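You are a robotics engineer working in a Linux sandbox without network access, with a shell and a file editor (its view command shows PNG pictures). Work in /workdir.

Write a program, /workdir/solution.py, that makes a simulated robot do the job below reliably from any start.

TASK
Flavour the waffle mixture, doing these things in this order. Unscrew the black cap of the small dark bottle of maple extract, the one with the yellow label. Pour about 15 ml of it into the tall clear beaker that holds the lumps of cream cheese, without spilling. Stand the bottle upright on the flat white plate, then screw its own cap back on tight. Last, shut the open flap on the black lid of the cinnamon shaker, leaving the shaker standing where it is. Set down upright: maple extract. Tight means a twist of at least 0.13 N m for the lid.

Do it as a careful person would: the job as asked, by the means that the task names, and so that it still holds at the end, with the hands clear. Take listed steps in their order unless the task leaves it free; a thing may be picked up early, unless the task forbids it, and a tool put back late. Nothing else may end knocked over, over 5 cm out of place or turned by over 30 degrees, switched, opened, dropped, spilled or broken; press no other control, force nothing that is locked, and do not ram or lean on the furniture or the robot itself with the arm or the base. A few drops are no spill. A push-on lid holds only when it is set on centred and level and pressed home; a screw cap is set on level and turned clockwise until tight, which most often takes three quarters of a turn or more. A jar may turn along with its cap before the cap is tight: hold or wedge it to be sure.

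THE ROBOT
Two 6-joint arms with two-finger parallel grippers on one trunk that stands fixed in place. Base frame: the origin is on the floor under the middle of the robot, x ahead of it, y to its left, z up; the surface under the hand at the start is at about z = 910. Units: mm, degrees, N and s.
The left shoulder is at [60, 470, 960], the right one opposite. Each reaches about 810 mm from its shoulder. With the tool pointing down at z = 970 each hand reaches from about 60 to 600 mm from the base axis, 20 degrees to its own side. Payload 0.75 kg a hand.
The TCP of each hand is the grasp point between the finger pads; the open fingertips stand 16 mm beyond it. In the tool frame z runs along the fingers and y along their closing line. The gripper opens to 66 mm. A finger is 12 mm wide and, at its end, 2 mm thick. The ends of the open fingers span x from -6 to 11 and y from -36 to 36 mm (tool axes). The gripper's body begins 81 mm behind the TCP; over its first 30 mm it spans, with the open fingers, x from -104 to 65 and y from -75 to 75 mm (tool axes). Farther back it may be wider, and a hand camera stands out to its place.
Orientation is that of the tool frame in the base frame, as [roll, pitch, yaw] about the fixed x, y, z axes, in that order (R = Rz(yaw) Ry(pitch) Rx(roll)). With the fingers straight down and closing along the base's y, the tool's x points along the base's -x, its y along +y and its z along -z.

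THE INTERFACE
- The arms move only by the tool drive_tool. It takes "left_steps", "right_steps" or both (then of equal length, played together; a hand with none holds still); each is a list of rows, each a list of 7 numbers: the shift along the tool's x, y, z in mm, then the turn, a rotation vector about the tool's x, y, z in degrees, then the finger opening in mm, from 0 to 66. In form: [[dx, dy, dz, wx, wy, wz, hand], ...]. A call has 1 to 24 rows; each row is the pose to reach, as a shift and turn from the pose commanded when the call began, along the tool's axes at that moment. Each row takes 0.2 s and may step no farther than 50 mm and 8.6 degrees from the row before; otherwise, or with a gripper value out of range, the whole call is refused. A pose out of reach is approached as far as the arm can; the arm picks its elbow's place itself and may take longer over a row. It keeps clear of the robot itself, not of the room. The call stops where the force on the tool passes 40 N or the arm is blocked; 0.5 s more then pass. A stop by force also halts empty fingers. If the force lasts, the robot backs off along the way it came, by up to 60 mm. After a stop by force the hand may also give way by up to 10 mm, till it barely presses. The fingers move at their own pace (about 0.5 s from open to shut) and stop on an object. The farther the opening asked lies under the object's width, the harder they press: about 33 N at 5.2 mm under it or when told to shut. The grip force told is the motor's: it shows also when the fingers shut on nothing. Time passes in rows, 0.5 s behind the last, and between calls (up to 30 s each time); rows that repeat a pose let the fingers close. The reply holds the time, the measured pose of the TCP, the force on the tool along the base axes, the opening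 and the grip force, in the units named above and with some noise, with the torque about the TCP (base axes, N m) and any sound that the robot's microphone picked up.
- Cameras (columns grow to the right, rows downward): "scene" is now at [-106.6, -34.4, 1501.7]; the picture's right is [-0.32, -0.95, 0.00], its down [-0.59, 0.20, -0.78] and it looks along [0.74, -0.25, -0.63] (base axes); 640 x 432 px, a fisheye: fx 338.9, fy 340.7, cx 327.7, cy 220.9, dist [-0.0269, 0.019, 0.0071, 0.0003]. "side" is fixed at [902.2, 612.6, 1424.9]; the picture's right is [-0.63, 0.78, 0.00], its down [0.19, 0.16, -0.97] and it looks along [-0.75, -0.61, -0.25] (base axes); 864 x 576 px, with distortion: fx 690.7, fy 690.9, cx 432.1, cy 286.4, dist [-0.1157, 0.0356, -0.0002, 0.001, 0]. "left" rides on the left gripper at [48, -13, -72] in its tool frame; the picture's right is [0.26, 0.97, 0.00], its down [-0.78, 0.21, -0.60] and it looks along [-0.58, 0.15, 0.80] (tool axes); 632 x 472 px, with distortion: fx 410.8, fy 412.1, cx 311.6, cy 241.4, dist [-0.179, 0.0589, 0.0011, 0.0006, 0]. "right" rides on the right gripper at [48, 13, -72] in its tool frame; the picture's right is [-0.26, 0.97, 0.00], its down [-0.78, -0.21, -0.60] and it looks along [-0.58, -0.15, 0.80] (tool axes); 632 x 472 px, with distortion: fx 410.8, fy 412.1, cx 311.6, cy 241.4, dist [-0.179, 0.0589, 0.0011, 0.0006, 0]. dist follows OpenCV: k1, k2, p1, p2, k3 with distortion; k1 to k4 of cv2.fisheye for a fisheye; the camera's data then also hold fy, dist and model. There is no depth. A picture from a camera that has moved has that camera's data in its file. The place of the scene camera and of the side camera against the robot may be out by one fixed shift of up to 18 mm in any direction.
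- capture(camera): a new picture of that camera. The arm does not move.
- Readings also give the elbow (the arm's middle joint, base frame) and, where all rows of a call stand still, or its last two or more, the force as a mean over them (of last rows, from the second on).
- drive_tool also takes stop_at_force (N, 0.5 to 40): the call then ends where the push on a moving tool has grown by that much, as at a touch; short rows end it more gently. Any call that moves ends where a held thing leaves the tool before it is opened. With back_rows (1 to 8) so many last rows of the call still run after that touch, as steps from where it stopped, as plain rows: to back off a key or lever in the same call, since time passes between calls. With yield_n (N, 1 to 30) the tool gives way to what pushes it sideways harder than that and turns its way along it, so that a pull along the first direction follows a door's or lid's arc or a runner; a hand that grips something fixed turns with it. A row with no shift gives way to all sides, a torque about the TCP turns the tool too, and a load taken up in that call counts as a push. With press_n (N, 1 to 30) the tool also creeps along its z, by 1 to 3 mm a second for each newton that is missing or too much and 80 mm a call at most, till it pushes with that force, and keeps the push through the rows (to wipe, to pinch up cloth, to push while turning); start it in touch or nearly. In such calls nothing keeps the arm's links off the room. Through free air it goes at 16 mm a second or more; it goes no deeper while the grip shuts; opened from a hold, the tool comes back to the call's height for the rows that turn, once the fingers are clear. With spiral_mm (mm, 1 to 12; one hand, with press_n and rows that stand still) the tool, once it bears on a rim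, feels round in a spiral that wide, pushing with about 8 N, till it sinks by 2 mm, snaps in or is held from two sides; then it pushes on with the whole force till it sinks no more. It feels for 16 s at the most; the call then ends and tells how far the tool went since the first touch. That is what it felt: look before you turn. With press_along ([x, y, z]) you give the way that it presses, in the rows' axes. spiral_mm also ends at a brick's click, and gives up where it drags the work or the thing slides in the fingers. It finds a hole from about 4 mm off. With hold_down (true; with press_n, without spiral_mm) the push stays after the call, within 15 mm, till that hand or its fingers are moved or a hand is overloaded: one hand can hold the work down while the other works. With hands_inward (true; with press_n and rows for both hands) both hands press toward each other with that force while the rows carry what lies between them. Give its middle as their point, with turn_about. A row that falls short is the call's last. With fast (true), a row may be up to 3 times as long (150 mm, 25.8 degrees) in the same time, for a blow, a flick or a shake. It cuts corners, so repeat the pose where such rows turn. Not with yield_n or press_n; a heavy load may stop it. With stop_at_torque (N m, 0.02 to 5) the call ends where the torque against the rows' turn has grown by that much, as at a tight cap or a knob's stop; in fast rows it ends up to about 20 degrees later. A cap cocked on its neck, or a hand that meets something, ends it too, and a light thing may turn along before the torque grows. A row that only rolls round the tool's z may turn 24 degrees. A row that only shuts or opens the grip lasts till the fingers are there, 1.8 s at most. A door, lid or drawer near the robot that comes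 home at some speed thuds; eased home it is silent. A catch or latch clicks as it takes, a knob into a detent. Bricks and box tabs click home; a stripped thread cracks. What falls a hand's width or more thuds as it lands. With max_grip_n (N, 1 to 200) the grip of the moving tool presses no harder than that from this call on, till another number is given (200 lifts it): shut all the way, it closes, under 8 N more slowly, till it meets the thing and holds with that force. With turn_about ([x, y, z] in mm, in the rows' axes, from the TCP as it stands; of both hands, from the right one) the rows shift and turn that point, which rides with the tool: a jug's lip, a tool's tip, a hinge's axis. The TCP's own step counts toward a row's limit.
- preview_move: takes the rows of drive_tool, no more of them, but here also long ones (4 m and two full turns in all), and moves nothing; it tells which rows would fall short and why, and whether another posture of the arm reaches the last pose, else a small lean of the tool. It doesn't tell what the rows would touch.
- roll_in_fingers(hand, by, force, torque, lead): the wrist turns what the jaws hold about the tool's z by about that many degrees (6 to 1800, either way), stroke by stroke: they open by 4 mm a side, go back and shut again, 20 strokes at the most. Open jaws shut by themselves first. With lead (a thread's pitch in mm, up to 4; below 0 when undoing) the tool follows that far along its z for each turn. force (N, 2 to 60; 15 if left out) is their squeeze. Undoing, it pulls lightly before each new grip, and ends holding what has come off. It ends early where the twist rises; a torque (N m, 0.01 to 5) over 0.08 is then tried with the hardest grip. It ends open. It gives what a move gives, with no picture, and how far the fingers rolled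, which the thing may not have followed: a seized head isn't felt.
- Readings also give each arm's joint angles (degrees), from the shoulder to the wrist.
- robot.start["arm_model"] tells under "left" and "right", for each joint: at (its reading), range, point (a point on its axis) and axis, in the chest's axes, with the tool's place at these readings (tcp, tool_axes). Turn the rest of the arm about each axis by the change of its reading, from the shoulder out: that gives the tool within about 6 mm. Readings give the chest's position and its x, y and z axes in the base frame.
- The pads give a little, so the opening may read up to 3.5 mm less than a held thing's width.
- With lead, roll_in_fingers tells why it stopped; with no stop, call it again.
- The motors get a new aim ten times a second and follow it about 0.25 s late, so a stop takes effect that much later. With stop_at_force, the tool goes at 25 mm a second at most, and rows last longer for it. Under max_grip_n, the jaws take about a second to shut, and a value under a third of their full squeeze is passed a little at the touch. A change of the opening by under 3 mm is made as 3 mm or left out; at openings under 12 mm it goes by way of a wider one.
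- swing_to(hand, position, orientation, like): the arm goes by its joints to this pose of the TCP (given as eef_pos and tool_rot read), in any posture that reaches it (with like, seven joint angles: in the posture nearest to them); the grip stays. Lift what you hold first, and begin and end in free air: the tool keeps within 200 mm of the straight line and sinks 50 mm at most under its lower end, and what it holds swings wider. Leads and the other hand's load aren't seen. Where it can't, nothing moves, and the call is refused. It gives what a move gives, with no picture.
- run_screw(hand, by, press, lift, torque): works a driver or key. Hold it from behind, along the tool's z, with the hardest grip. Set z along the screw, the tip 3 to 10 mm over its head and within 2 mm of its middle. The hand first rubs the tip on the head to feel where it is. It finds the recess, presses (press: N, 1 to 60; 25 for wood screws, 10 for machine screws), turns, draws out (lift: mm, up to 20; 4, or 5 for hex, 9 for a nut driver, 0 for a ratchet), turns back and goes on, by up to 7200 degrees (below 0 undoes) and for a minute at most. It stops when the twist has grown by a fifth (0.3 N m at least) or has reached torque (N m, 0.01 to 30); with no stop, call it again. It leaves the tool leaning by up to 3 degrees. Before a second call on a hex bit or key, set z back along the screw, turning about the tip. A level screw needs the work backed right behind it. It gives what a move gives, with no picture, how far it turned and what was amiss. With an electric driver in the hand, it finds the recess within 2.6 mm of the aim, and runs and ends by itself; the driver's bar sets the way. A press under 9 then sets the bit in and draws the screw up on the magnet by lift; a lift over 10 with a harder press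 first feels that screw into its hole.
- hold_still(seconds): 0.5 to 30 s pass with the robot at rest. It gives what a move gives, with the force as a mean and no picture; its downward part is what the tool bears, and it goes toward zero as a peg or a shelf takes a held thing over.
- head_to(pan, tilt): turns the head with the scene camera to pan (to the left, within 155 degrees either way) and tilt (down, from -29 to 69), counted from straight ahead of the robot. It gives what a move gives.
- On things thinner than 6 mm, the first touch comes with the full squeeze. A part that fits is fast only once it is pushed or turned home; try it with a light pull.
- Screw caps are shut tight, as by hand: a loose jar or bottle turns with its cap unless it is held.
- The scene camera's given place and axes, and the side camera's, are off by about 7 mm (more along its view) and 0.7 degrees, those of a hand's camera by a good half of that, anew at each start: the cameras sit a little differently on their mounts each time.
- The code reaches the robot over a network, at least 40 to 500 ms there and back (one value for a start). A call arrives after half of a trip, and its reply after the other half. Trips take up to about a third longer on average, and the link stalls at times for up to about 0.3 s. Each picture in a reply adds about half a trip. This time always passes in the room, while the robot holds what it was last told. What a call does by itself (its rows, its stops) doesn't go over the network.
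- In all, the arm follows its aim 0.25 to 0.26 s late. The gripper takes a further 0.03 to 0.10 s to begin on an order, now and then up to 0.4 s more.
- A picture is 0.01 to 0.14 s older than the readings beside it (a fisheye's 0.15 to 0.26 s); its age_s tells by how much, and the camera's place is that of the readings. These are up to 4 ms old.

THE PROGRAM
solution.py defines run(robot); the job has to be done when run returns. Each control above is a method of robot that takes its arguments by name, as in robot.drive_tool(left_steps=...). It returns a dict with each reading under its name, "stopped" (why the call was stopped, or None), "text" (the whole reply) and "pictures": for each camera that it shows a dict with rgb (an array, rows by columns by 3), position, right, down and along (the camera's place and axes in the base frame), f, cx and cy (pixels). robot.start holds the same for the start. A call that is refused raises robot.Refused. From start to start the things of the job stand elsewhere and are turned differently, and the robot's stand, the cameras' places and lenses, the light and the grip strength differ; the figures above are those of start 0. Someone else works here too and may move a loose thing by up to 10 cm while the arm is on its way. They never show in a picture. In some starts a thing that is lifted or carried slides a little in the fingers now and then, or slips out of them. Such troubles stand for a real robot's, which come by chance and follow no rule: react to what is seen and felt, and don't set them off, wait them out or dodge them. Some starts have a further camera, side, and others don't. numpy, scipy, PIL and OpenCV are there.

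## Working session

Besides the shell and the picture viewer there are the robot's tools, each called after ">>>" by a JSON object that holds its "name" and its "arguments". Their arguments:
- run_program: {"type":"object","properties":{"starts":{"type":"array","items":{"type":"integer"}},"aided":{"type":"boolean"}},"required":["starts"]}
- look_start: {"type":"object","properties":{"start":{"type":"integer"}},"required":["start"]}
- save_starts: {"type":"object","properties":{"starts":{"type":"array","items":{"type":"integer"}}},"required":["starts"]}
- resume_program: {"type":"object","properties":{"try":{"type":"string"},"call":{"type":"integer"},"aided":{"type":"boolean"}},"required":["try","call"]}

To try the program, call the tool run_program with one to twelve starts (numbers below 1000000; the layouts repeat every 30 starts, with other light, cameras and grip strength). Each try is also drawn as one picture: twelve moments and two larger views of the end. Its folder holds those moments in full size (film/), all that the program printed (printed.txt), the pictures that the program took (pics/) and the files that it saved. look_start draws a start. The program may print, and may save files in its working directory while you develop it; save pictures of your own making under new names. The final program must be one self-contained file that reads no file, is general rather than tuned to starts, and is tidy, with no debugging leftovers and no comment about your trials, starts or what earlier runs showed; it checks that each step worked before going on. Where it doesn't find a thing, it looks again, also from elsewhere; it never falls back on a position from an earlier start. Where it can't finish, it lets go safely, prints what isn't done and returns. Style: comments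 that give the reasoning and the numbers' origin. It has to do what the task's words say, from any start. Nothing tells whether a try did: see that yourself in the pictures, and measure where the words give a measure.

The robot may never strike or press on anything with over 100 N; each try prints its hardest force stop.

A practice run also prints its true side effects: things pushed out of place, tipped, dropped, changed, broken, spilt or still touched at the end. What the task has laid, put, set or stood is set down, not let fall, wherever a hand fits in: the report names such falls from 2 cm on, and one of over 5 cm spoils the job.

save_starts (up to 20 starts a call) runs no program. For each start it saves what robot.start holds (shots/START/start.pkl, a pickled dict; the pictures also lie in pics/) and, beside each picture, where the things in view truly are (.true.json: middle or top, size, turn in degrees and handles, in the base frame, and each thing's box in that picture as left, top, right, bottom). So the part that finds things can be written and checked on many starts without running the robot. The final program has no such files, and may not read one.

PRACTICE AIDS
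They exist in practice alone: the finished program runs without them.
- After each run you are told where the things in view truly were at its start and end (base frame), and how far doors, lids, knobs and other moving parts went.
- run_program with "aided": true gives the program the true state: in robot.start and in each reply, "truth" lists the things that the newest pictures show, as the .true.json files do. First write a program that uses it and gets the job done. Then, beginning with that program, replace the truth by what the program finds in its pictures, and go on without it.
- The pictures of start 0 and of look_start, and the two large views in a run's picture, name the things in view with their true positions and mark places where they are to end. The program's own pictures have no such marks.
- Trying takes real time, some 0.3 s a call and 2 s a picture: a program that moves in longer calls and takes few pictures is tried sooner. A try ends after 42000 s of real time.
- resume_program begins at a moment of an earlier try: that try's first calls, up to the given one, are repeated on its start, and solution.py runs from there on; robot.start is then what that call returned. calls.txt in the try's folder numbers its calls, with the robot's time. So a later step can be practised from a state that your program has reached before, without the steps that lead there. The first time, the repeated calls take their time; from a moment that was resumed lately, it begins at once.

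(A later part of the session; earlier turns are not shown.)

>>> {"name": "run_program", "arguments": {"starts": [47,48,49,61,62,68,69,70,72,75,76,90], "aided": true}}

```text
start 47: the program ran to its end; ended at 460 s after 331 calls; force stops 2, the hardest at 40 N; side effects: none; picture: runs/058_start47/film.png
truly, at the start (base frame, mm): maple extract bottle middle [313.0, -133.0, 955.0], turned 116.0 degrees; mixing beaker middle [428.0, -2.0, 1005.0], turned -163.0 degrees; side plate middle [434.0, -389.0, 920.0], turned -98.0 degrees; cinnamon shaker flap middle [429.0, 130.0, 1055.0], turned to 88.0 degrees (shut 0.0, open 110.0); tongs middle [564.0, -481.0, 925.0], turned -90.0 degrees; lid middle [313.0, -133.0, 995.0], turned 116.0 degrees; cinnamon shaker cap middle [430.0, 130.0, 1029.0], turned -90.0 degrees; cereal bowl middle [614.0, 327.0, 962.0], turned -90.0 degrees; cinnamon shaker middle [430.0, 130.0, 972.0], turned -90.0 degrees; stick blender middle [625.0, -391.0, 940.0], turned -90.0 degrees; blender button middle [625.0, -282.0, 969.0], slid to -0.0 (shut 0.0, open 3.0)
truly, at the end (base frame, mm): maple extract bottle middle [437.0, -393.0, 962.0], turned 36.0 degrees; mixing beaker middle [428.0, -2.0, 1005.0], turned -163.0 degrees; side plate middle [434.0, -389.0, 920.0], turned -98.0 degrees; cinnamon shaker flap middle [416.0, 130.0, 1041.0], turned to -0.0 degrees (shut 0.0, open 110.0); lid middle [437.0, -393.0, 1002.0], turned 107.0 degrees; tongs middle [564.0, -481.0, 925.0], turned -90.0 degrees; cinnamon shaker cap middle [430.0, 130.0, 1029.0], turned -90.0 degrees; cereal bowl middle [614.0, 327.0, 962.0], turned -90.0 degrees; cinnamon shaker middle [430.0, 130.0, 972.0], turned -90.0 degrees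; stick blender middle [625.0, -391.0, 940.0], turned -90.0 degrees; blender button middle [625.0, -282.0, 969.0], slid to -0.0 (shut 0.0, open 3.0)
truly, parts that move: cinnamon shaker flap turns from 0 (shut) to 110 (open) degrees: 88 at the start, -0 to 88 on the way, -0 at the end; blender button slides from 0 (shut) to 3 (open) mm: -0 at the start, -0 to -0 on the way, -0 at the end; left gadget drawer slides from 0 (shut) to 360 (open) mm: 0 at the start, 0 to 0 on the way, 0 at the end; cutlery drawer slides from 0 (shut) to 360 (open) mm: 0 at the start, 0 to 0 on the way, 0 at the end; right gadget drawer slides from 0 (shut) to 360 (open) mm: 0 at the start, 0 to 0 on the way, 0 at the end

start 48: the program ran to its end; ended at 397 s after 310 calls; force stops 0; side effects: none; picture: runs/058_start48/film.png
truly, at the start (base frame, mm): maple extract bottle middle [278.0, -71.0, 955.0], turned 92.0 degrees; mixing beaker middle [416.0, 4.0, 1005.0], turned -69.0 degrees; side plate middle [379.0, -323.0, 920.0], turned -84.0 degrees; cinnamon shaker flap middle [379.0, 180.0, 1055.0], turned to 88.0 degrees (shut 0.0, open 110.0); tongs middle [514.0, -431.0, 925.0], turned -90.0 degrees; cinnamon shaker cap middle [380.0, 180.0, 1029.0], turned -90.0 degrees; cereal bowl middle [564.0, 377.0, 962.0], turned -90.0 degrees; cinnamon shaker middle [380.0, 180.0, 972.0], turned -90.0 degrees; stick blender middle [575.0, -341.0, 940.0], turned -90.0 degrees; blender button middle [575.0, -232.0, 969.0], slid to -0.0 (shut 0.0, open 3.0); lid middle [278.0, -71.0, 995.0], turned 92.0 degrees
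truly, at the end (base frame, mm): maple extract bottle middle [380.0, -319.0, 962.0], turned -42.0 degrees; mixing beaker middle [416.0, 4.0, 1005.0], turned -69.0 degrees; side plate middle [379.0, -323.0, 920.0], turned -84.0 degrees; cinnamon shaker flap middle [366.0, 180.0, 1041.0], turned to -0.0 degrees (shut 0.0, open 110.0); lid middle [380.0, -319.0, 1002.0], turned 28.0 degrees; tongs middle [514.0, -431.0, 925.0], turned -90.0 degrees; cinnamon shaker cap middle [380.0, 180.0, 1029.0], turned -90.0 degrees; cereal bowl middle [564.0, 377.0, 962.0], turned -90.0 degrees; cinnamon shaker middle [380.0, 180.0, 972.0], turned -90.0 degrees; stick blender middle [575.0, -341.0, 940.0], turned -90.0 degrees; blender button middle [575.0, -232.0, 969.0], slid to -0.0 (shut 0.0, open 3.0)
truly, parts that move: cinnamon shaker flap turns from 0 (shut) to 110 (open) degrees: 88 at the start, -0 to 88 on the way, -0 at the end; blender button slides from 0 (shut) to 3 (open) mm: -0 at the start, -0 to -0 on the way, -0 at the end; cutlery drawer slides from 0 (shut) to 360 (open) mm: 0 at the start, 0 to 0 on the way, 0 at the end; left gadget drawer slides from 0 (shut) to 360 (open) mm: 0 at the start, 0 to 0 on the way, 0 at the end; right gadget drawer slides from 0 (shut) to 360 (open) mm: 0 at the start, 0 to 0 on the way, 0 at the end

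start 49: the program ran to its end; ended at 695 s after 603 calls; force stops 2, the hardest at 40 N; side effects: none; picture: runs/058_start49/film.png
truly, at the start (base frame, mm): maple extract bottle middle [420.0, 98.0, 955.0], turned -37.0 degrees; mixing beaker middle [544.0, 172.0, 1005.0], turned 51.0 degrees; side plate middle [485.0, -251.0, 920.0], turned -15.0 degrees; cinnamon shaker flap middle [529.0, 330.0, 1055.0], turned to 88.0 degrees (shut 0.0, open 110.0); cinnamon shaker cap middle [530.0, 330.0, 1029.0], turned -90.0 degrees; cinnamon shaker middle [530.0, 330.0, 972.0], turned -90.0 degrees; lid middle [420.0, 98.0, 995.0], turned -37.0 degrees; cream cheese slice middle [555.0, 163.0, 971.0]; cream cheese lump middle [542.0, 169.0, 939.0]
truly, at the end (base frame, mm): maple extract bottle middle [491.0, -250.0, 962.0], turned 42.0 degrees; mixing beaker middle [544.0, 172.0, 1005.0], turned 51.0 degrees; side plate middle [485.0, -251.0, 920.0], turned -15.0 degrees; cinnamon shaker flap middle [516.0, 330.0, 1041.0], turned to -0.0 degrees (shut 0.0, open 110.0); cinnamon shaker cap middle [530.0, 330.0, 1029.0], turned -90.0 degrees; cinnamon shaker middle [530.0, 330.0, 972.0], turned -90.0 degrees; lid middle [491.0, -250.0, 1002.0], turned 97.0 degrees; cream cheese slice middle [555.0, 163.0, 971.0]; cream cheese lump middle [542.0, 169.0, 939.0]
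truly, parts that move: cinnamon shaker flap turns from 0 (shut) to 110 (open) degrees: 88 at the start, -0 to 88.1 on the way, -0 at the end; blender button slides from 0 (shut) to 3 (open) mm: -0 at the start, -0 to -0 on the way, -0 at the end; left gadget drawer slides from 0 (shut) to 360 (open) mm: 0 at the start, 0 to 0 on the way, 0 at the end; cutlery drawer slides from 0 (shut) to 360 (open) mm: 0 at the start, 0 to 0 on the way, 0 at the end; right gadget drawer slides from 0 (shut) to 360 (open) mm: 0 at the start, 0 to 0 on the way, 0 at the end; blender beater disc turns from 0 (shut) to 360 (open) degrees: -0 at the start, -0 to -0 on the way, -0 at the end

start 61: the program ran to its end; ended at 626 s after 530 calls; force stops 0; side effects: none; picture: runs/058_start61/film.png
truly, at the start (base frame, mm): maple extract bottle middle [551.0, -137.0, 955.0], turned 64.0 degrees; mixing beaker middle [419.0, -100.0, 1005.0], turned 9.0 degrees; side plate middle [445.0, -391.0, 920.0], turned 161.0 degrees; cinnamon shaker flap middle [479.0, 80.0, 1055.0], turned to 88.0 degrees (shut 0.0, open 110.0); tongs middle [614.0, -531.0, 925.0], turned -90.0 degrees; cream cheese slice middle [421.0, -115.0, 971.0]; blender button middle [675.0, -332.0, 969.0], slid to -0.0 (shut 0.0, open 3.0); stick blender middle [675.0, -441.0, 940.0], turned -90.0 degrees; cream cheese lump middle [415.0, -101.0, 939.0]; lid middle [551.0, -137.0, 995.0], turned 64.0 degrees
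truly, at the end (base frame, mm): maple extract bottle middle [451.0, -386.0, 962.0], turned 148.0 degrees; mixing beaker middle [419.0, -100.0, 1005.0], turned 9.0 degrees; side plate middle [445.0, -391.0, 920.0], turned 160.0 degrees; cinnamon shaker flap middle [467.0, 80.0, 1041.0], turned to -0.0 degrees (shut 0.0, open 110.0); lid middle [451.0, -386.0, 1002.0], turned -160.0 degrees; tongs middle [614.0, -531.0, 925.0], turned -90.0 degrees; cream cheese slice middle [421.0, -115.0, 971.0]; cream cheese lump middle [415.0, -101.0, 939.0]; blender button middle [675.0, -332.0, 969.0], slid to -0.0 (shut 0.0, open 3.0)
truly, parts that move: cinnamon shaker flap turns from 0 (shut) to 110 (open) degrees: 88 at the start, -0 to 89 on the way, -0 at the end; blender button slides from 0 (shut) to 3 (open) mm: -0 at the start, -0 to -0 on the way, -0 at the end; left gadget drawer slides from 0 (shut) to 360 (open) mm: 0 at the start, 0 to 0 on the way, 0 at the end; right gadget drawer slides from 0 (shut) to 360 (open) mm: 0 at the start, 0 to 0 on the way, 0 at the end; cutlery drawer slides from 0 (shut) to 360 (open) mm: 0 at the start, 0 to 0 on the way, 0 at the end

start 62: the program ran to its end; ended at 598 s after 475 calls; force stops 1, the hardest at 40 N; side effects: none; picture: runs/058_start62/film.png
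truly, at the start (base frame, mm): maple extract bottle middle [265.0, -144.0, 955.0], turned -91.0 degrees; mixing beaker middle [316.0, 0.0, 1005.0], turned 110.0 degrees; side plate middle [335.0, -310.0, 920.0], turned -104.0 degrees; cinnamon shaker flap middle [379.0, 180.0, 1055.0], turned to 88.0 degrees (shut 0.0, open 110.0); tongs middle [514.0, -431.0, 925.0], turned -90.0 degrees; cinnamon shaker cap middle [380.0, 180.0, 1029.0], turned -90.0 degrees; cereal bowl middle [564.0, 377.0, 962.0], turned -90.0 degrees; cinnamon shaker middle [380.0, 180.0, 972.0], turned -90.0 degrees; lid middle [265.0, -144.0, 995.0], turned -91.0 degrees; stick blender middle [575.0, -341.0, 940.0], turned -90.0 degrees; blender button middle [575.0, -232.0, 969.0], slid to -0.0 (shut 0.0, open 3.0)
truly, at the end (base frame, mm): maple extract bottle middle [340.0, -314.0, 962.0], turned 16.0 degrees; mixing beaker middle [316.0, 0.0, 1005.0], turned 110.0 degrees; side plate middle [335.0, -310.0, 920.0], turned -104.0 degrees; cinnamon shaker flap middle [366.0, 180.0, 1041.0], turned to -0.0 degrees (shut 0.0, open 110.0); lid middle [340.0, -314.0, 1002.0], turned 80.0 degrees; cinnamon shaker cap middle [380.0, 180.0, 1029.0], turned -89.0 degrees; tongs middle [514.0, -431.0, 925.0], turned -90.0 degrees; cereal bowl middle [564.0, 377.0, 962.0], turned -90.0 degrees; cinnamon shaker middle [380.0, 180.0, 972.0], turned -89.0 degrees; stick blender middle [575.0, -341.0, 940.0], turned -90.0 degrees; blender button middle [575.0, -232.0, 969.0], slid to -0.0 (shut 0.0, open 3.0)
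truly, parts that move: cinnamon shaker flap turns from 0 (shut) to 110 (open) degrees: 88 at the start, -0 to 88 on the way, -0 at the end; blender button slides from 0 (shut) to 3 (open) mm: -0 at the start, -0 to -0 on the way, -0 at the end; left gadget drawer slides from 0 (shut) to 360 (open) mm: 0 at the start, 0 to 0 on the way, 0 at the end; cutlery drawer slides from 0 (shut) to 360 (open) mm: 0 at the start, 0 to 0 on the way, 0 at the end; right gadget drawer slides from 0 (shut) to 360 (open) mm: 0 at the start, 0 to 0 on the way, 0 at the end

start 68: the program ran to its end; ended at 558 s after 389 calls; force stops 1, the hardest at 40 N; side effects: none; picture: runs/058_start68/film.png
truly, at the start (base frame, mm): maple extract bottle middle [364.0, 30.0, 955.0], turned -102.0 degrees; mixing beaker middle [450.0, 46.0, 1005.0], turned -90.0 degrees; side plate middle [342.0, -172.0, 920.0], turned 19.0 degrees; cinnamon shaker flap middle [379.0, 180.0, 1055.0], turned to 88.0 degrees (shut 0.0, open 110.0); tongs middle [514.0, -431.0, 925.0], turned -90.0 degrees; cinnamon shaker cap middle [380.0, 180.0, 1029.0], turned -90.0 degrees; cereal bowl middle [564.0, 377.0, 962.0], turned -90.0 degrees; cinnamon shaker middle [380.0, 180.0, 972.0], turned -90.0 degrees; stick blender middle [575.0, -341.0, 940.0], turned -90.0 degrees; blender button middle [575.0, -232.0, 969.0], slid to -0.0 (shut 0.0, open 3.0); paper towel middle [640.0, -638.0, 911.0], its own corners [[503.0, -568.0, 911.0], [508.0, -718.0, 911.0], [777.0, -708.0, 911.0], [772.0, -558.0, 911.0]], 100% lying open
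truly, at the end (base frame, mm): maple extract bottle middle [351.0, -266.0, 962.0], turned 35.0 degrees; mixing beaker middle [450.0, 46.0, 1005.0], turned -90.0 degrees; side plate middle [355.0, -267.0, 920.0], turned 21.0 degrees; cinnamon shaker flap middle [366.0, 180.0, 1041.0], turned to -0.0 degrees (shut 0.0, open 110.0); lid middle [351.0, -266.0, 1002.0], turned 102.0 degrees; tongs middle [514.0, -431.0, 925.0], turned -90.0 degrees; cinnamon shaker cap middle [380.0, 180.0, 1029.0], turned -90.0 degrees; cereal bowl middle [564.0, 377.0, 962.0], turned -90.0 degrees; cinnamon shaker middle [380.0, 180.0, 972.0], turned -90.0 degrees; stick blender middle [575.0, -341.0, 940.0], turned -90.0 degrees; blender button middle [575.0, -232.0, 969.0], slid to -0.0 (shut 0.0, open 3.0)
truly, parts that move: cinnamon shaker flap turns from 0 (shut) to 110 (open) degrees: 88 at the start, -0 to 88 on the way, -0 at the end; blender button slides from 0 (shut) to 3 (open) mm: -0 at the start, -0 to -0 on the way, -0 at the end; cutlery drawer slides from 0 (shut) to 360 (open) mm: 0 at the start, 0 to 0 on the way, 0 at the end; left gadget drawer slides from 0 (shut) to 360 (open) mm: 0 at the start, 0 to 0 on the way, 0 at the end; right gadget drawer slides from 0 (shut) to 360 (open) mm: 0 at the start, 0 to 0 on the way, 0 at the end

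start 69: the program ran to its end; ended at 470 s after 366 calls; force stops 0; side effects: none; picture: runs/058_start69/film.png
truly, at the start (base frame, mm): maple extract bottle middle [475.0, -138.0, 955.0], turned 114.0 degrees; mixing beaker middle [500.0, 18.0, 1005.0], turned 178.0 degrees; side plate middle [376.0, -448.0, 920.0], turned 40.0 degrees; cinnamon shaker flap middle [429.0, 130.0, 1055.0], turned to 88.0 degrees (shut 0.0, open 110.0); tongs middle [564.0, -481.0, 925.0], turned -90.0 degrees; cinnamon shaker cap middle [430.0, 130.0, 1029.0], turned -90.0 degrees; cereal bowl middle [614.0, 327.0, 962.0], turned -90.0 degrees; lid middle [475.0, -138.0, 995.0], turned 114.0 degrees; cinnamon shaker middle [430.0, 130.0, 972.0], turned -90.0 degrees; stick blender middle [625.0, -391.0, 940.0], turned -90.0 degrees; blender button middle [625.0, -282.0, 969.0], slid to -0.0 (shut 0.0, open 3.0)
truly, at the end (base frame, mm): maple extract bottle middle [370.0, -444.0, 962.0], turned -125.0 degrees; mixing beaker middle [500.0, 18.0, 1005.0], turned 178.0 degrees; side plate middle [376.0, -448.0, 920.0], turned 39.0 degrees; cinnamon shaker flap middle [416.0, 130.0, 1041.0], turned to -0.0 degrees (shut 0.0, open 110.0); lid middle [370.0, -444.0, 1002.0], turned -87.0 degrees; tongs middle [564.0, -481.0, 925.0], turned -90.0 degrees; cinnamon shaker cap middle [430.0, 130.0, 1029.0], turned -90.0 degrees; cereal bowl middle [614.0, 327.0, 962.0], turned -90.0 degrees; cinnamon shaker middle [430.0, 130.0, 972.0], turned -90.0 degrees; stick blender middle [625.0, -391.0, 940.0], turned -90.0 degrees; blender button middle [625.0, -282.0, 969.0], slid to -0.0 (shut 0.0, open 3.0)
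truly, parts that move: cinnamon shaker flap turns from 0 (shut) to 110 (open) degrees: 88 at the start, -0 to 88 on the way, -0 at the end; blender button slides from 0 (shut) to 3 (open) mm: -0 at the start, -0 to -0 on the way, -0 at the end; left gadget drawer slides from 0 (shut) to 360 (open) mm: 0 at the start, 0 to 0 on the way, 0 at the end; right gadget drawer slides from 0 (shut) to 360 (open) mm: 0 at the start, 0 to 0 on the way, 0 at the end; cutlery drawer slides from 0 (shut) to 360 (open) mm: 0 at the start, 0 to 0 on the way, 0 at the end

start 70: the program ran to its end; ended at 455 s after 334 calls; force stops 0; side effects: none; picture: runs/058_start70/film.png
truly, at the start (base frame, mm): maple extract bottle middle [368.0, -5.0, 955.0], turned 11.0 degrees; mixing beaker middle [474.0, -24.0, 1005.0], turned -24.0 degrees; side plate middle [414.0, -222.0, 920.0], turned -115.0 degrees; cinnamon shaker flap middle [429.0, 130.0, 1055.0], turned to 88.0 degrees (shut 0.0, open 110.0); tongs middle [564.0, -481.0, 925.0], turned -90.0 degrees; cinnamon shaker cap middle [430.0, 130.0, 1029.0], turned -90.0 degrees; cereal bowl middle [614.0, 327.0, 962.0], turned -90.0 degrees; blender beater disc middle [625.0, -567.0, 940.0], turned to -0.0 degrees (shut 0.0, open 360.0); cinnamon shaker middle [430.0, 130.0, 972.0], turned -90.0 degrees; stick blender middle [625.0, -391.0, 940.0], turned -90.0 degrees; blender button middle [625.0, -282.0, 969.0], slid to -0.0 (shut 0.0, open 3.0)
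truly, at the end (base frame, mm): maple extract bottle middle [415.0, -225.0, 962.0], turned -159.0 degrees; mixing beaker middle [474.0, -24.0, 1005.0], turned -24.0 degrees; side plate middle [414.0, -222.0, 920.0], turned -115.0 degrees; cinnamon shaker flap middle [416.0, 130.0, 1041.0], turned to -0.0 degrees (shut 0.0, open 110.0); lid middle [415.0, -225.0, 1002.0], turned -93.0 degrees; tongs middle [564.0, -481.0, 925.0], turned -90.0 degrees; cinnamon shaker cap middle [430.0, 130.0, 1029.0], turned -90.0 degrees; cereal bowl middle [614.0, 327.0, 962.0], turned -90.0 degrees; blender beater disc middle [625.0, -567.0, 940.0], turned to -0.0 degrees (shut 0.0, open 360.0); cinnamon shaker middle [430.0, 130.0, 972.0], turned -90.0 degrees; stick blender middle [625.0, -391.0, 940.0], turned -90.0 degrees
truly, parts that move: cinnamon shaker flap turns from 0 (shut) to 110 (open) degrees: 88 at the start, -0 to 88 on the way, -0 at the end; blender beater disc turns from 0 (shut) to 360 (open) degrees: -0 at the start, -0 to -0 on the way, -0 at the end; blender button slides from 0 (shut) to 3 (open) mm: -0 at the start, -0 to -0 on the way, -0 at the end; cutlery drawer slides from 0 (shut) to 360 (open) mm: 0 at the start, 0 to 0 on the way, 0 at the end; left gadget drawer slides from 0 (shut) to 360 (open) mm: 0 at the start, 0 to 0 on the way, 0 at the end; right gadget drawer slides from 0 (shut) to 360 (open) mm: 0 at the start, 0 to 0 on the way, 0 at the end

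start 72: the program ran to its end; ended at 309 s after 172 calls; force stops 1, the hardest at 40 N; side effects: extract tipped; extract is still touched; picture: runs/058_start72/film.png
truly, at the start (base frame, mm): maple extract bottle middle [498.0, -167.0, 955.0], turned -158.0 degrees; mixing beaker middle [479.0, -65.0, 1005.0], turned 83.0 degrees; side plate middle [410.0, -331.0, 920.0], turned -4.0 degrees; cinnamon shaker flap middle [429.0, 130.0, 1055.0], turned to 88.0 degrees (shut 0.0, open 110.0); tongs middle [564.0, -481.0, 925.0], turned -90.0 degrees; cinnamon shaker cap middle [430.0, 130.0, 1029.0], turned -90.0 degrees; lid middle [498.0, -167.0, 995.0], turned -158.0 degrees; cereal bowl middle [614.0, 327.0, 962.0], turned -90.0 degrees; cinnamon shaker middle [430.0, 130.0, 972.0], turned -90.0 degrees; stick blender middle [625.0, -391.0, 940.0], turned -90.0 degrees; blender button middle [625.0, -282.0, 969.0], slid to -0.0 (shut 0.0, open 3.0)
truly, at the end (base frame, mm): maple extract bottle middle [531.0, -28.0, 1179.0], turned 141.0 degrees; mixing beaker middle [479.0, -65.0, 1005.0], turned 83.0 degrees; side plate middle [410.0, -331.0, 920.0], turned -4.0 degrees; cinnamon shaker flap middle [429.0, 130.0, 1055.0], turned to 88.0 degrees (shut 0.0, open 110.0); cream cheese slice middle [494.0, -67.0, 971.0]; cinnamon shaker cap middle [430.0, 130.0, 1029.0], turned -90.0 degrees; cream cheese lump middle [479.0, -69.0, 939.0]; sweetener bottle cap middle [568.0, -65.0, 917.0], turned -90.0 degrees; amber sweetener bottle middle [699.0, 44.0, 976.0], turned -90.0 degrees; cinnamon shaker middle [430.0, 130.0, 972.0], turned -90.0 degrees; teaspoon measure middle [645.0, 87.0, 935.0], turned 166.0 degrees; half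 teaspoon measure middle [670.0, 107.0, 933.0], turned 160.0 degrees; tablespoon measure middle [681.0, 135.0, 938.0], turned 173.0 degrees; berry cup middle [753.0, -105.0, 938.0], turned -90.0 degrees; blender button middle [625.0, -282.0, 969.0], slid to -0.0 (shut 0.0, open 3.0); stick blender middle [625.0, -391.0, 940.0], turned -90.0 degrees
truly, parts that move: cinnamon shaker flap turns from 0 (shut) to 110 (open) degrees: 88 at the start, 88 to 88 on the way, 88 at the end; blender button slides from 0 (shut) to 3 (open) mm: -0 at the start, -0 to -0 on the way, -0 at the end; left gadget drawer slides from 0 (shut) to 360 (open) mm: 0 at the start, 0 to 0 on the way, 0 at the end; right gadget drawer slides from 0 (shut) to 360 (open) mm: 0 at the start, 0 to 0 on the way, 0 at the end; cutlery drawer slides from 0 (shut) to 360 (open) mm: 0 at the start, 0 to 0 on the way, 0 at the end
as stopped on its way")
<run_path>.Trouble: the left arm was stopped on its way

start 75: the program ran to its end; ended at 477 s after 382 calls; force stops 0; side effects: none; picture: runs/058_start75/film.png
truly, at the start (base frame, mm): maple extract bottle middle [540.0, -167.0, 955.0], turned 131.0 degrees; mixing beaker middle [403.0, -79.0, 1005.0], turned 164.0 degrees; side plate middle [460.0, -373.0, 920.0], turned -148.0 degrees; cinnamon shaker flap middle [479.0, 80.0, 1055.0], turned to 88.0 degrees (shut 0.0, open 110.0); tongs middle [614.0, -531.0, 925.0], turned -90.0 degrees; lid middle [540.0, -167.0, 995.0], turned 131.0 degrees; blender button middle [675.0, -332.0, 969.0], slid to -0.0 (shut 0.0, open 3.0); cinnamon shaker cap middle [480.0, 80.0, 1029.0], turned -90.0 degrees; stick blender middle [675.0, -441.0, 940.0], turned -90.0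 degrees
truly, at the end (base frame, mm): maple extract bottle middle [470.0, -371.0, 962.0], turned -126.0 degrees; mixing beaker middle [403.0, -79.0, 1005.0], turned 164.0 degrees; side plate middle [460.0, -373.0, 920.0], turned -148.0 degrees; cinnamon shaker flap middle [466.0, 80.0, 1041.0], turned to -0.0 degrees (shut 0.0, open 110.0); lid middle [470.0, -371.0, 1002.0], turned -51.0 degrees; tongs middle [614.0, -531.0, 925.0], turned -90.0 degrees; cinnamon shaker cap middle [480.0, 80.0, 1029.0], turned -90.0 degrees; blender button middle [675.0, -332.0, 969.0], slid to -0.0 (shut 0.0, open 3.0)
truly, parts that move: cinnamon shaker flap turns from 0 (shut) to 110 (open) degrees: 88 at the start, -0 to 88 on the way, -0 at the end; blender button slides from 0 (shut) to 3 (open) mm: -0 at the start, -0 to -0 on the way, -0 at the end; left gadget drawer slides from 0 (shut) to 360 (open) mm: 0 at the start, 0 to 0 on the way, 0 at the end; right gadget drawer slides from 0 (shut) to 360 (open) mm: 0 at the start, 0 to 0 on the way, 0 at the end; cutlery drawer slides from 0 (shut) to 360 (open) mm: 0 at the start, 0 to 0 on the way, 0 at the end

start 76: the program ran to its end; ended at 468 s after 381 calls; force stops 0; side effects: extract/cap is still touched; picture: runs/058_start76/film.png
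truly, at the start (base frame, mm): maple extract bottle middle [457.0, -51.0, 955.0], turned -75.0 degrees; mixing beaker middle [410.0, 200.0, 1005.0], turned 118.0 degrees; side plate middle [402.0, -225.0, 920.0], turned 35.0 degrees; cinnamon shaker flap middle [429.0, 330.0, 1055.0], turned to 88.0 degrees (shut 0.0, open 110.0); cinnamon shaker cap middle [430.0, 330.0, 1029.0], turned -90.0 degrees; cinnamon shaker middle [430.0, 330.0, 972.0], turned -90.0 degrees; cream cheese slice middle [423.0, 207.0, 971.0]; cream cheese lump middle [412.0, 197.0, 939.0]; cereal bowl middle [614.0, 527.0, 962.0], turned -90.0 degrees; blender beater disc middle [625.0, -367.0, 940.0], turned to -0.0 degrees (shut 0.0, open 360.0); tongs middle [564.0, -281.0, 925.0], turned -90.0 degrees
truly, at the end (base frame, mm): maple extract bottle middle [397.0, -224.0, 1058.0], turned 43.0 degrees; mixing beaker middle [410.0, 200.0, 1005.0], turned 118.0 degrees; side plate middle [402.0, -225.0, 920.0], turned 35.0 degrees; cinnamon shaker flap middle [429.0, 330.0, 1055.0], turned to 88.0 degrees (shut 0.0, open 110.0); lid middle [398.0, -225.0, 1101.0], turned 26.0 degrees; cinnamon shaker cap middle [430.0, 330.0, 1029.0], turned -90.0 degrees; tongs middle [564.0, -281.0, 925.0], turned -90.0 degrees; cinnamon shaker middle [430.0, 330.0, 972.0], turned -90.0 degrees; stick blender middle [625.0, -191.0, 940.0], turned -90.0 degrees; blender button middle [625.0, -82.0, 969.0], slid to -0.0 (shut 0.0, open 3.0); cream cheese slice middle [423.0, 207.0, 971.0]; cream cheese lump middle [412.0, 197.0, 939.0]; left gadget drawer middle [497.0, -143.0, 758.0], slid to 0.0 (shut 0.0, open 360.0); cereal bowl middle [614.0, 527.0, 962.0], turned -90.0 degrees; blender cord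 middle [745.0, -63.0, 931.0]; paper towel middle [690.0, -488.0, 911.0], its own corners [[553.0, -418.0, 911.0], [558.0, -568.0, 911.0], [827.0, -558.0, 911.0], [822.0, -408.0, 911.0]], 100% lying open
truly, parts that move: cinnamon shaker flap turns from 0 (shut) to 110 (open) degrees: 88 at the start, 88 to 88 on the way, 88 at the end; blender beater disc turns from 0 (shut) to 360 (open) degrees: -0 at the start, -0 to -0 on the way, -0 at the end; blender button slides from 0 (shut) to 3 (open) mm: -0 at the start, -0 to -0 on the way, -0 at the end; left gadget drawer slides from 0 (shut) to 360 (open) mm: 0 at the start, 0 to 0 on the way, 0 at the end; right gadget drawer slides from 0 (shut) to 360 (open) mm: 0 at the start, 0 to 0 on the way, 0 at the end
cannot find the {name} again")
<run_path>.Trouble: cannot find the bottle again

start 90: the program ran to its end; ended at 497 s after 381 calls; force stops 0; side effects: none; picture: runs/058_start90/film.png
truly, at the start (base frame, mm): maple extract bottle middle [473.0, -79.0, 955.0], turned -17.0 degrees; mixing beaker middle [375.0, 64.0, 1005.0], turned -117.0 degrees; side plate middle [350.0, -232.0, 920.0], turned 100.0 degrees; cinnamon shaker flap middle [379.0, 180.0, 1055.0], turned to 88.0 degrees (shut 0.0, open 110.0); tongs middle [514.0, -431.0, 925.0], turned -90.0 degrees; cinnamon shaker cap middle [380.0, 180.0, 1029.0], turned -90.0 degrees; cereal bowl middle [564.0, 377.0, 962.0], turned -90.0 degrees; cinnamon shaker middle [380.0, 180.0, 972.0], turned -90.0 degrees; stick blender middle [575.0, -341.0, 940.0], turned -90.0 degrees; blender button middle [575.0, -232.0, 969.0], slid to -0.0 (shut 0.0, open 3.0); cream cheese slice middle [363.0, 70.0, 971.0]
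truly, at the end (base frame, mm): maple extract bottle middle [351.0, -235.0, 962.0], turned 143.0 degrees; mixing beaker middle [375.0, 64.0, 1005.0], turned -117.0 degrees; side plate middle [350.0, -232.0, 920.0], turned 100.0 degrees; cinnamon shaker flap middle [366.0, 180.0, 1041.0], turned to -0.0 degrees (shut 0.0, open 110.0); lid middle [351.0, -235.0, 1002.0], turned -150.0 degrees; tongs middle [514.0, -431.0, 925.0], turned -90.0 degrees; cinnamon shaker cap middle [380.0, 180.0, 1029.0], turned -90.0 degrees; cereal bowl middle [564.0, 377.0, 962.0], turned -90.0 degrees; cinnamon shaker middle [380.0, 180.0, 972.0], turned -90.0 degrees; stick blender middle [575.0, -341.0, 940.0], turned -90.0 degrees; blender button middle [575.0, -232.0, 969.0], slid to -0.0 (shut 0.0, open 3.0); cream cheese slice middle [363.0, 70.0, 971.0]
truly, parts that move: cinnamon shaker flap turns from 0 (shut) to 110 (open) degrees: 88 at the start, -0 to 88 on the way, -0 at the end; blender button slides from 0 (shut) to 3 (open) mm: -0 at the start, -0 to -0 on the way, -0 at the end; left gadget drawer slides from 0 (shut) to 360 (open) mm: 0 at the start, 0 to 0 on the way, 0 at the end; right gadget drawer slides from 0 (shut) to 360 (open) mm: 0 at the start, 0 to 0 on the way, 0 at the end; cutlery drawer slides from 0 (shut) to 360 (open) mm: 0 at the start, 0 to 0 on the way, 0 at the end
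```

```bash
cd /workdir; python3 dev/sum.py 58 | sed -E 's/\| low.*//' | sed -E 's/stopped in row [0-9]+ \(([a-z]+) hand\): the force on the tool passed its limit at 40 N[^|]*/\1 force /g' | cut -c1-520
```

```text
058_start47 | (90,0,-45,45.0) | (90,0,-45,45.0) | slid0.2 | slid-3.8 | hc16.0 | stood 910.4 | slid-3.6 | stood 920.1 | hc15.0 | sd13.5 | sd13.5 | hc15.0 | true15.5 | mouth err [ 5.6 -1. ] | STOP 273 right force | STOP 296 right force | > 328 heard: click | TURN 265 | landings 3 
058_start48 | (90,0,90,45.0) | (90,0,90,45.0) | slid-6.3 | slid2.1 | hc16.0 | stood 910.1 | slid-1.1 | stood 916.2 | hc16.9 | sd17.1 | sd17.0 | hc16.8 | true15.5 | mouth err [ 2.7 -1.7] | > 307 heard: click | TURN 262 | landings 2 
058_start49 | (50,0,0,45.0) | (50,0,0,45.0) | (50,0,0,45.0) | slid-0.9 | stood 909.4 | (90,0,0,45.0) | (90,0,0,45.0) | slid-2.9 | slid-0.6 | hc16.0 | stood 909.9 | slid-3.8 | stood 924.0 | hc15.2 | sd20.0 | sd21.2 | hc16.5 | sd23.3 | hc18.5 | true17.4 | mouth err [-0.4 -1.1] | STOP 541 right force | STOP 570 right force | > 600 heard: click | TURN 266 | landings 19 
058_start61 | (62,60,0,45.0) | (62,60,0,45.0) | (62,60,0,45.0) | slid2.3 | stood 909.0 | (90,0,0,45.0) | (90,0,0,45.0) | slid-0.2 | slid3.9 | hc16.0 | stood 910.0 | slid-3.7 | stood 922.5 | hc15.4 | sd16.9 | sd18.0 | hc16.4 | sd18.0 | hc16.5 | true15.3 | mouth err [ 2.2 -1.4] | > 527 heard: click | TURN 264 | landings 14 
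058_start62 | (62,0,0,45.0) | (62,0,0,45.0) | slid-0.4 | stood 906.0 | (90,0,0,45.0) | (90,0,0,45.0) | slid1.5 | slid-4.8 | hc16.0 | stood 909.4 | slid-3.7 | stood 920.7 | hc17.4 | sd19.9 | sd21.8 | hc19.4 | sd21.8 | hc19.4 | true18.7 | mouth err [-0.4  0.1] | STOP 416 right force | > 472 heard: click | TURN 268 | landings 9 
058_start68 | (50,-30,0,45.0) | (50,-30,0,45.0) | (50,-30,0,45.0) | slid0.3 | stood 902.7 | (90,0,0,45.0) | (90,0,0,45.0) | slid-3.5 | slid-1.9 | hc16.0 | stood 909.3 | slid-4.8 | stood 921.8 | hc15.9 | sd17.6 | sd19.9 | hc18.2 | true15.6 | mouth err [ 0.7 -1.7] | STOP 356 right force | > 386 heard: click | TURN 265 | landings 2 
058_start69 | (75,0,0,45.0) | (75,0,0,45.0) | (75,0,0,45.0) | slid-0.6 | stood 909.6 | (90,0,0,45.0) | (90,0,0,45.0) | slid-4.4 | slid-0.8 | hc16.0 | stood 909.0 | slid-4.4 | stood 921.7 | hc16.2 | sd14.8 | sd14.8 | hc16.2 | true11.8 | mouth err [ 1.6 -1.3] | > 363 heard: click | TURN 263 | landings 2 
058_start70 | (50,-45,0,45.0) | (50,-45,0,45.0) | (50,-45,0,45.0) | slid-0.5 | stood 907.1 | (90,0,0,45.0) | (90,0,0,45.0) | (90,0,0,45.0) | slid-0.1 | slid-2.7 | hc16.0 | stood 910.2 | slid-1.8 | stood 918.7 | hc17.4 | sd18.0 | sd18.0 | hc17.4 | true16.2 | mouth err [ 0.2 -1.4] | > 331 heard: click | TURN 266 | landings 1 
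058_start72 | (50,60,0,45.0) | (50,60,0,45.0) | (50,60,0,45.0) | slid0.6 | stood 907.8 | (90,0,0,45.0) | (90,0,0,45.0) | slid16.4 | (90,0,0,45.0) | (90,0,0,45.0) | slid-3.9 | slid3.6 | hc16.0 | stood 910.5 | STOP 169 left force | FAIL pour [('pour', 1315), ('line_up', 1257), ('go', 670), ('move', 645)] <run_path>.Trouble: the left arm was stopped on its way | landings None 
058_start75 | (75,45,0,45.0) | (75,45,0,45.0) | (75,45,0,45.0) | slid-0.3 | stood 908.7 | (90,0,0,45.0) | (90,0,0,45.0) | slid-4.0 | slid-1.1 | hc16.0 | stood 909.9 | slid-2.8 | stood 922.3 | hc16.3 | sd19.1 | sd18.8 | hc16.0 | true16.6 | mouth err [ 1.4 -0.1] | > 379 heard: click | TURN 261 | landings 2 
058_start76 | (75,0,0,45.0) | (75,0,0,45.0) | (75,0,0,45.0) | slid0.3 | stood 908.8 | (90,0,0,45.0) | (90,0,0,45.0) | slid-0.1 | slid-4.6 | hc16.0 | stood 909.8 | slid-6.2 | stood 921.1 | hc16.9 | sd19.3 | sd14.7 | hc12.4 | FAIL fetch_cap [('fetch_cap', 1501), ('_sc2', 1745), ('set_cap_on', 1454), ('_fm2', 1737), ('find_mouth', 1438), ('seek', 1391)] <run_path>.Trouble: c | landings None 
058_start90 | (75,0,0,45.0) | (75,0,0,45.0) | (75,0,0,45.0) | slid-0.4 | stood 910.1 | (90,0,0,45.0) | (90,0,0,45.0) | (90,0,0,45.0) | slid-4.7 | slid1.2 | hc16.0 | stood 910.0 | slid-4.5 | stood 919.4 | hc17.0 | sd19.7 | sd20.0 | hc17.4 | true16.5 | mouth err [0.9 0.6] | > 378 heard: click | TURN 265 | landings 2 
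```

```bash
cd /workdir; tail -32 runs/058_start72/log.txt | cut -c1-230; echo; awk '/== stand_on_plate/,0' runs/058_start76/log.txt | cut -c1-200 | head -70
```

```text
   fingers 0 90 right [ 429.  -530.7  957.5] q [ -9.5   6.3 102.1   0.4  72.4  -0.1] lead [ 0.   0.2 -0.4 -0.1 -0.1  0.1] gap 38.2 F [-9.6, 1.9, 0.2] T -0.04
   find (93, 'right') LABELLED 0.70 [ 426.1 -533.1 1003.2] d [-0.5  1.5 13.9] lean [-1.6  1.1]
   load slid -3.9 [ 0.7  0.1 42.3] [  1.6   0.6 -57.3] maple  [438.0, -542.0, 1045.0] y93.0 t1 | rel 0
   find (96, 'right') LABELLED 0.86 [109.2 -39.  991.3] d [-1.5  0.7  6.3] lean [-0.5  0.8]
   load slid 3.6 [ 1.9  0.4 46. ] [ -0.4   0.  -57.3] maple  [126.0, -38.0, 1032.0] y95.0 t0 | rel 0
== fetch_bottle call 96 t 167.7 real 375 maple  [126.0, -38.0, 1032.0] y95.0 t0 | lid [126.0, -38.0, 1072.0] y95.0 t0 | rel 0
   find (99, 'left') LABELLED 0.82 [144.2 -19.6 998.2] d [35.  19.4  6.9] lean [4.2 4.3]
   find (102, 'left') LABELLED 0.71 [ 138.6  -32.  1006. ] d [ -5.6 -12.4   7.8] lean [3.9 3.7]
   find (104, 'left') LABELLED 0.65 [ 133.7  -33.4 1002.7] d [-4.8 -1.3 -3.3] lean [5.1 4.4]
   fingers 0 107 left [ 134.9  -32.2 1021.2] q [ 79.8  11.2 129.   -5.5 -52.9   9.3] lead [-0.  -0.1  0.  -0.1 -0.1  0. ] gap 35.8 F [1.8, -5.9, 1.3] T -0.06
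== hand_to_left call 107 t 193.7 real 48 maple  [125.0, -37.0, 1032.0] y95.0 t0 | lid [125.0, -37.0, 1072.0] y95.0 t0 | rel 0
   fingers 66 108 right [ 109.2  -36.7 1037.4] q [83.9 15.8 73.3 -0.9 91.7 90.5] lead [-0.3 -0.7  0.1  0.8 -0.3 -0.2] gap 66.0 F [0.2, 1.2, 2.1] T -0.01
   find (111, 'right') CAPPED 0.43 [108.4 -36.7 983.3] d [ 0.2  0.  -8.2] lean [ 0.8 -0.5]
   find (121, 'right') CAPPED 0.46 [107.7 -36.  982.7] d [-0.7  0.7 -0.6] lean [ 1. -0.]
   find (125, 'right') CAPPED 0.48 [107.8 -36.1 981.5] d [ 0.2 -0.  -1.2] lean [ 1.  -0.5]
   find (132, 'right') CAPPED 0.49 [107.5 -36.3 981.1] d [-0.3 -0.2 -0.3] lean [ 1.  -0.6]
   centred CAPPED calls 22 moved [  6.7  -2.8 -18.1] miss [-1.2 -2.7  0.4] lean [-0.4  0.1] sc 0.49
   fingers 0 133 right [ 110.8  -35.4 1070.2] q [ 82.8  16.1  66.6   1.1  97.4 163.2] lead [-0.4 -0.4 -0.1  0.4 -0.2 -0. ] gap 21.6 F [-3.4, -16.5, -2.3] T -0.01
   hang_cap 16.0
== unscrew call 136 t 240.8 real 93 maple  [126.0, -35.0, 1024.0] y95.0 t1 | lid [126.0, -35.0, 1091.0] y63.0 t2 | rel -32
   lower 154 True [ 430.6 -543.7  956.3] by [ -1.2   1.4 -29.7] 
   fingers 66 155 right [ 427.3 -552.5  927.3] q [-12.2   7.7 106.3  -1.1  65.    0.3] lead [ 0.9  0.5  0.5  1.  -0.4  0.3] gap 64.8 F [-1.5, -8.2, 10.7] T 0.08
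   stood [ 429.6 -542.3  910.5]
== park_cap call 156 t 276.2 real 66 maple  [125.0, -35.0, 1024.0] y95.0 t1 | lid [444.0, -556.0, 919.0] y167.0 t0 | rel 72
   find (164, 'right') BEAKER 0.78 [465.7 -65.4 900.9] d [ -5.  -13.   -9.1] lean [0.8 0.4]
   find (164, 'right') UNCAPPED 0.66 [ 518.5   40.1 1146.1] d [ -8.9  15.4 -15.8] lean [ -5.4 -44. ]
   find (168, 'right') BEAKER 0.77 [465.3 -64.  900.6] d [-0.3  1.4 -0.3] lean [0.9 0.3]
   find (168, 'right') UNCAPPED 0.68 [ 526.6   16.7 1144.5] d [ -8.6  17.5 -15.6] lean [ -5.3 -44.3]
   STOP 169 stopped in row 3 (left hand): the force on the tool passed its limit at 40 N (the readings are from after the stop); the commanded pose is now the measured one
FAIL pour [('pour', 1315), ('line_up', 1257), ('go', 670), ('move', 645)] <run_path>.Trouble: the left arm was stopped on its way
    169 left [ 532.8  -14.3 1173.3] q [ 46.1  35.5  34.4  -1.9  50.3 -33.2] lead [0. 0. 0. 0. 0. 0.] gap 34.8 F [-21.9, 23.5, -16.5] T 0.0
    169 right [ 317.6 -184.8 1075. ] q [ 49.6 -19.9 117.4  -4.9  40.9   6.4] lead [ 0.1 -1.1  0.3  0.1 -0.4  0.2] gap 66.0 F [1.0, 1.9, 1.9] T -0.01

== stand_on_plate call 224 t 309.1 real 244 maple  [397.0, -226.0, 962.0] y88.0 t0 | lid [445.0, -473.0, 919.0] y-51.0 t0 | rel -139
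   find (227, 'right') CAP 0.78 [ 446.5 -467.2  910.1] d [ 7.2 -7.   0.1] lean [0.2 0.2]
   find (229, 'right') CAP 0.76 [ 445.4 -466.9  910.7] d [-1.1  0.3  0.6] lean [-0. -0.]
   fingers 0 234 right [ 447.4 -466.8  928.2] q [  0.6   9.6 103.5  -0.2  66.1   0.1] lead [-0.   0.4  0.1 -0.3 -0.2  0.1] gap 21.6 F [1.9, 0.1, 6.2] T -0.04
   fingers 33 235 right [ 447.3 -466.8  928. ] q [  0.6   9.6 103.6  -0.2  66.1   0.1] lead [-0.   0.4  0.1 -0.3 -0.1  0. ] gap 32.6 F [-1.0, -1.2, 2.3] T -0.01
   fingers 0 237 right [ 446.6 -467.5  927.6] q [  0.6   9.6 103.7  -0.5  66.2 -89.4] lead [-0.   0.4  0.  -0.  -0.2 -0.4] gap 21.8 F [-6.4, -0.1, 2.4] T -0.07
   hang_cap 16.9
   find (238, 'right') CAP_TOP 0.70 [ 446.  -470.8  913.3] d [-0.8 -3.3  6.6] lean [-0.5  0.1]
   seen_depth 19.3
   find (242, 'right') UNCAPPED 0.32 [ 397.4 -217.6  915.9] d [ 0.6 -0.2  0. ] lean [-0. -0.]
   find (243, 'right') CAP_TOP 0.27 [ 401.7 -217.4 1039.9] d [ 5.3  1.6 13.1] lean [0.7 0.3]
   seen_depth 14.7
   hang_cap 12.4
   mouth moved [0.4 0.4 0. ]
   lower 258 True [ 397.  -218.3 1025.6] by [ 0.4  0.7 -0.5] 
   lower 272 True [ 394.5 -219.1 1025.3] by [ 3.5  1.3 -0.1] 
   lower 291 True [ 397.7 -216.7 1025.6] by [ 2.1  0.6 -0.5] 
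   lower 314 True [ 396.7 -220.4 1027. ] by [-0.1  0.5 -0.2] 
   lower 334 True [ 395.1 -216.7 1027.2] by [ 1.9  0.3 -0.3] 
   lower 352 True [ 398.1 -219.5 1027.4] by [ 1.2  0.8 -0.5] 
   lower 368 True [ 397.1 -216.9 1024.8] by [ 2.4  1.5 -9.4] 
   find (371, 'right') UNCAPPED 0.19 [ 396.3 -216.5  915.9] d [-1.1  1.1  0. ] lean [0. 0.]
   find (373, 'right') UNCAPPED 0.11 [ 420.8 -198.7  915.9] d [23.5 18.9  0. ] lean [-0.  0.]
   find (375, 'right') UNCAPPED 0.16 [ 380.7 -239.3  915.9] d [-16.7 -21.7  -0. ] lean [-0.  0.]
   find (378, 'right') UNCAPPED 0.13 [ 387.4 -186.2  915.9] d [-10.   31.5   0. ] lean [-0. -0.]
FAIL fetch_cap [('fetch_cap', 1501), ('_sc2', 1745), ('set_cap_on', 1454), ('_fm2', 1737), ('find_mouth', 1438), ('seek', 1391)] <run_path>.Trouble: cannot find the bottle again
    378 left [ 300.2  467.5 1164.3] q [  0.2 -20.   90.2   0.5 108.6   0.2] lead [-0.1 -0.6 -0.2 -0.1  0.3 -0.1] gap 65.6 F [-0.6, -0.8, -0.3] T -0.04
    378 right [ 397.1 -216.5 1111.2] q [  36.9   13.7   62.1    0.   103.6 -119.6] lead [-0.3 -2.1  0.3  0.5 -0.1 -0.8] gap 21.4 F [9.7, 6.8, 0.8] T 0.01
```

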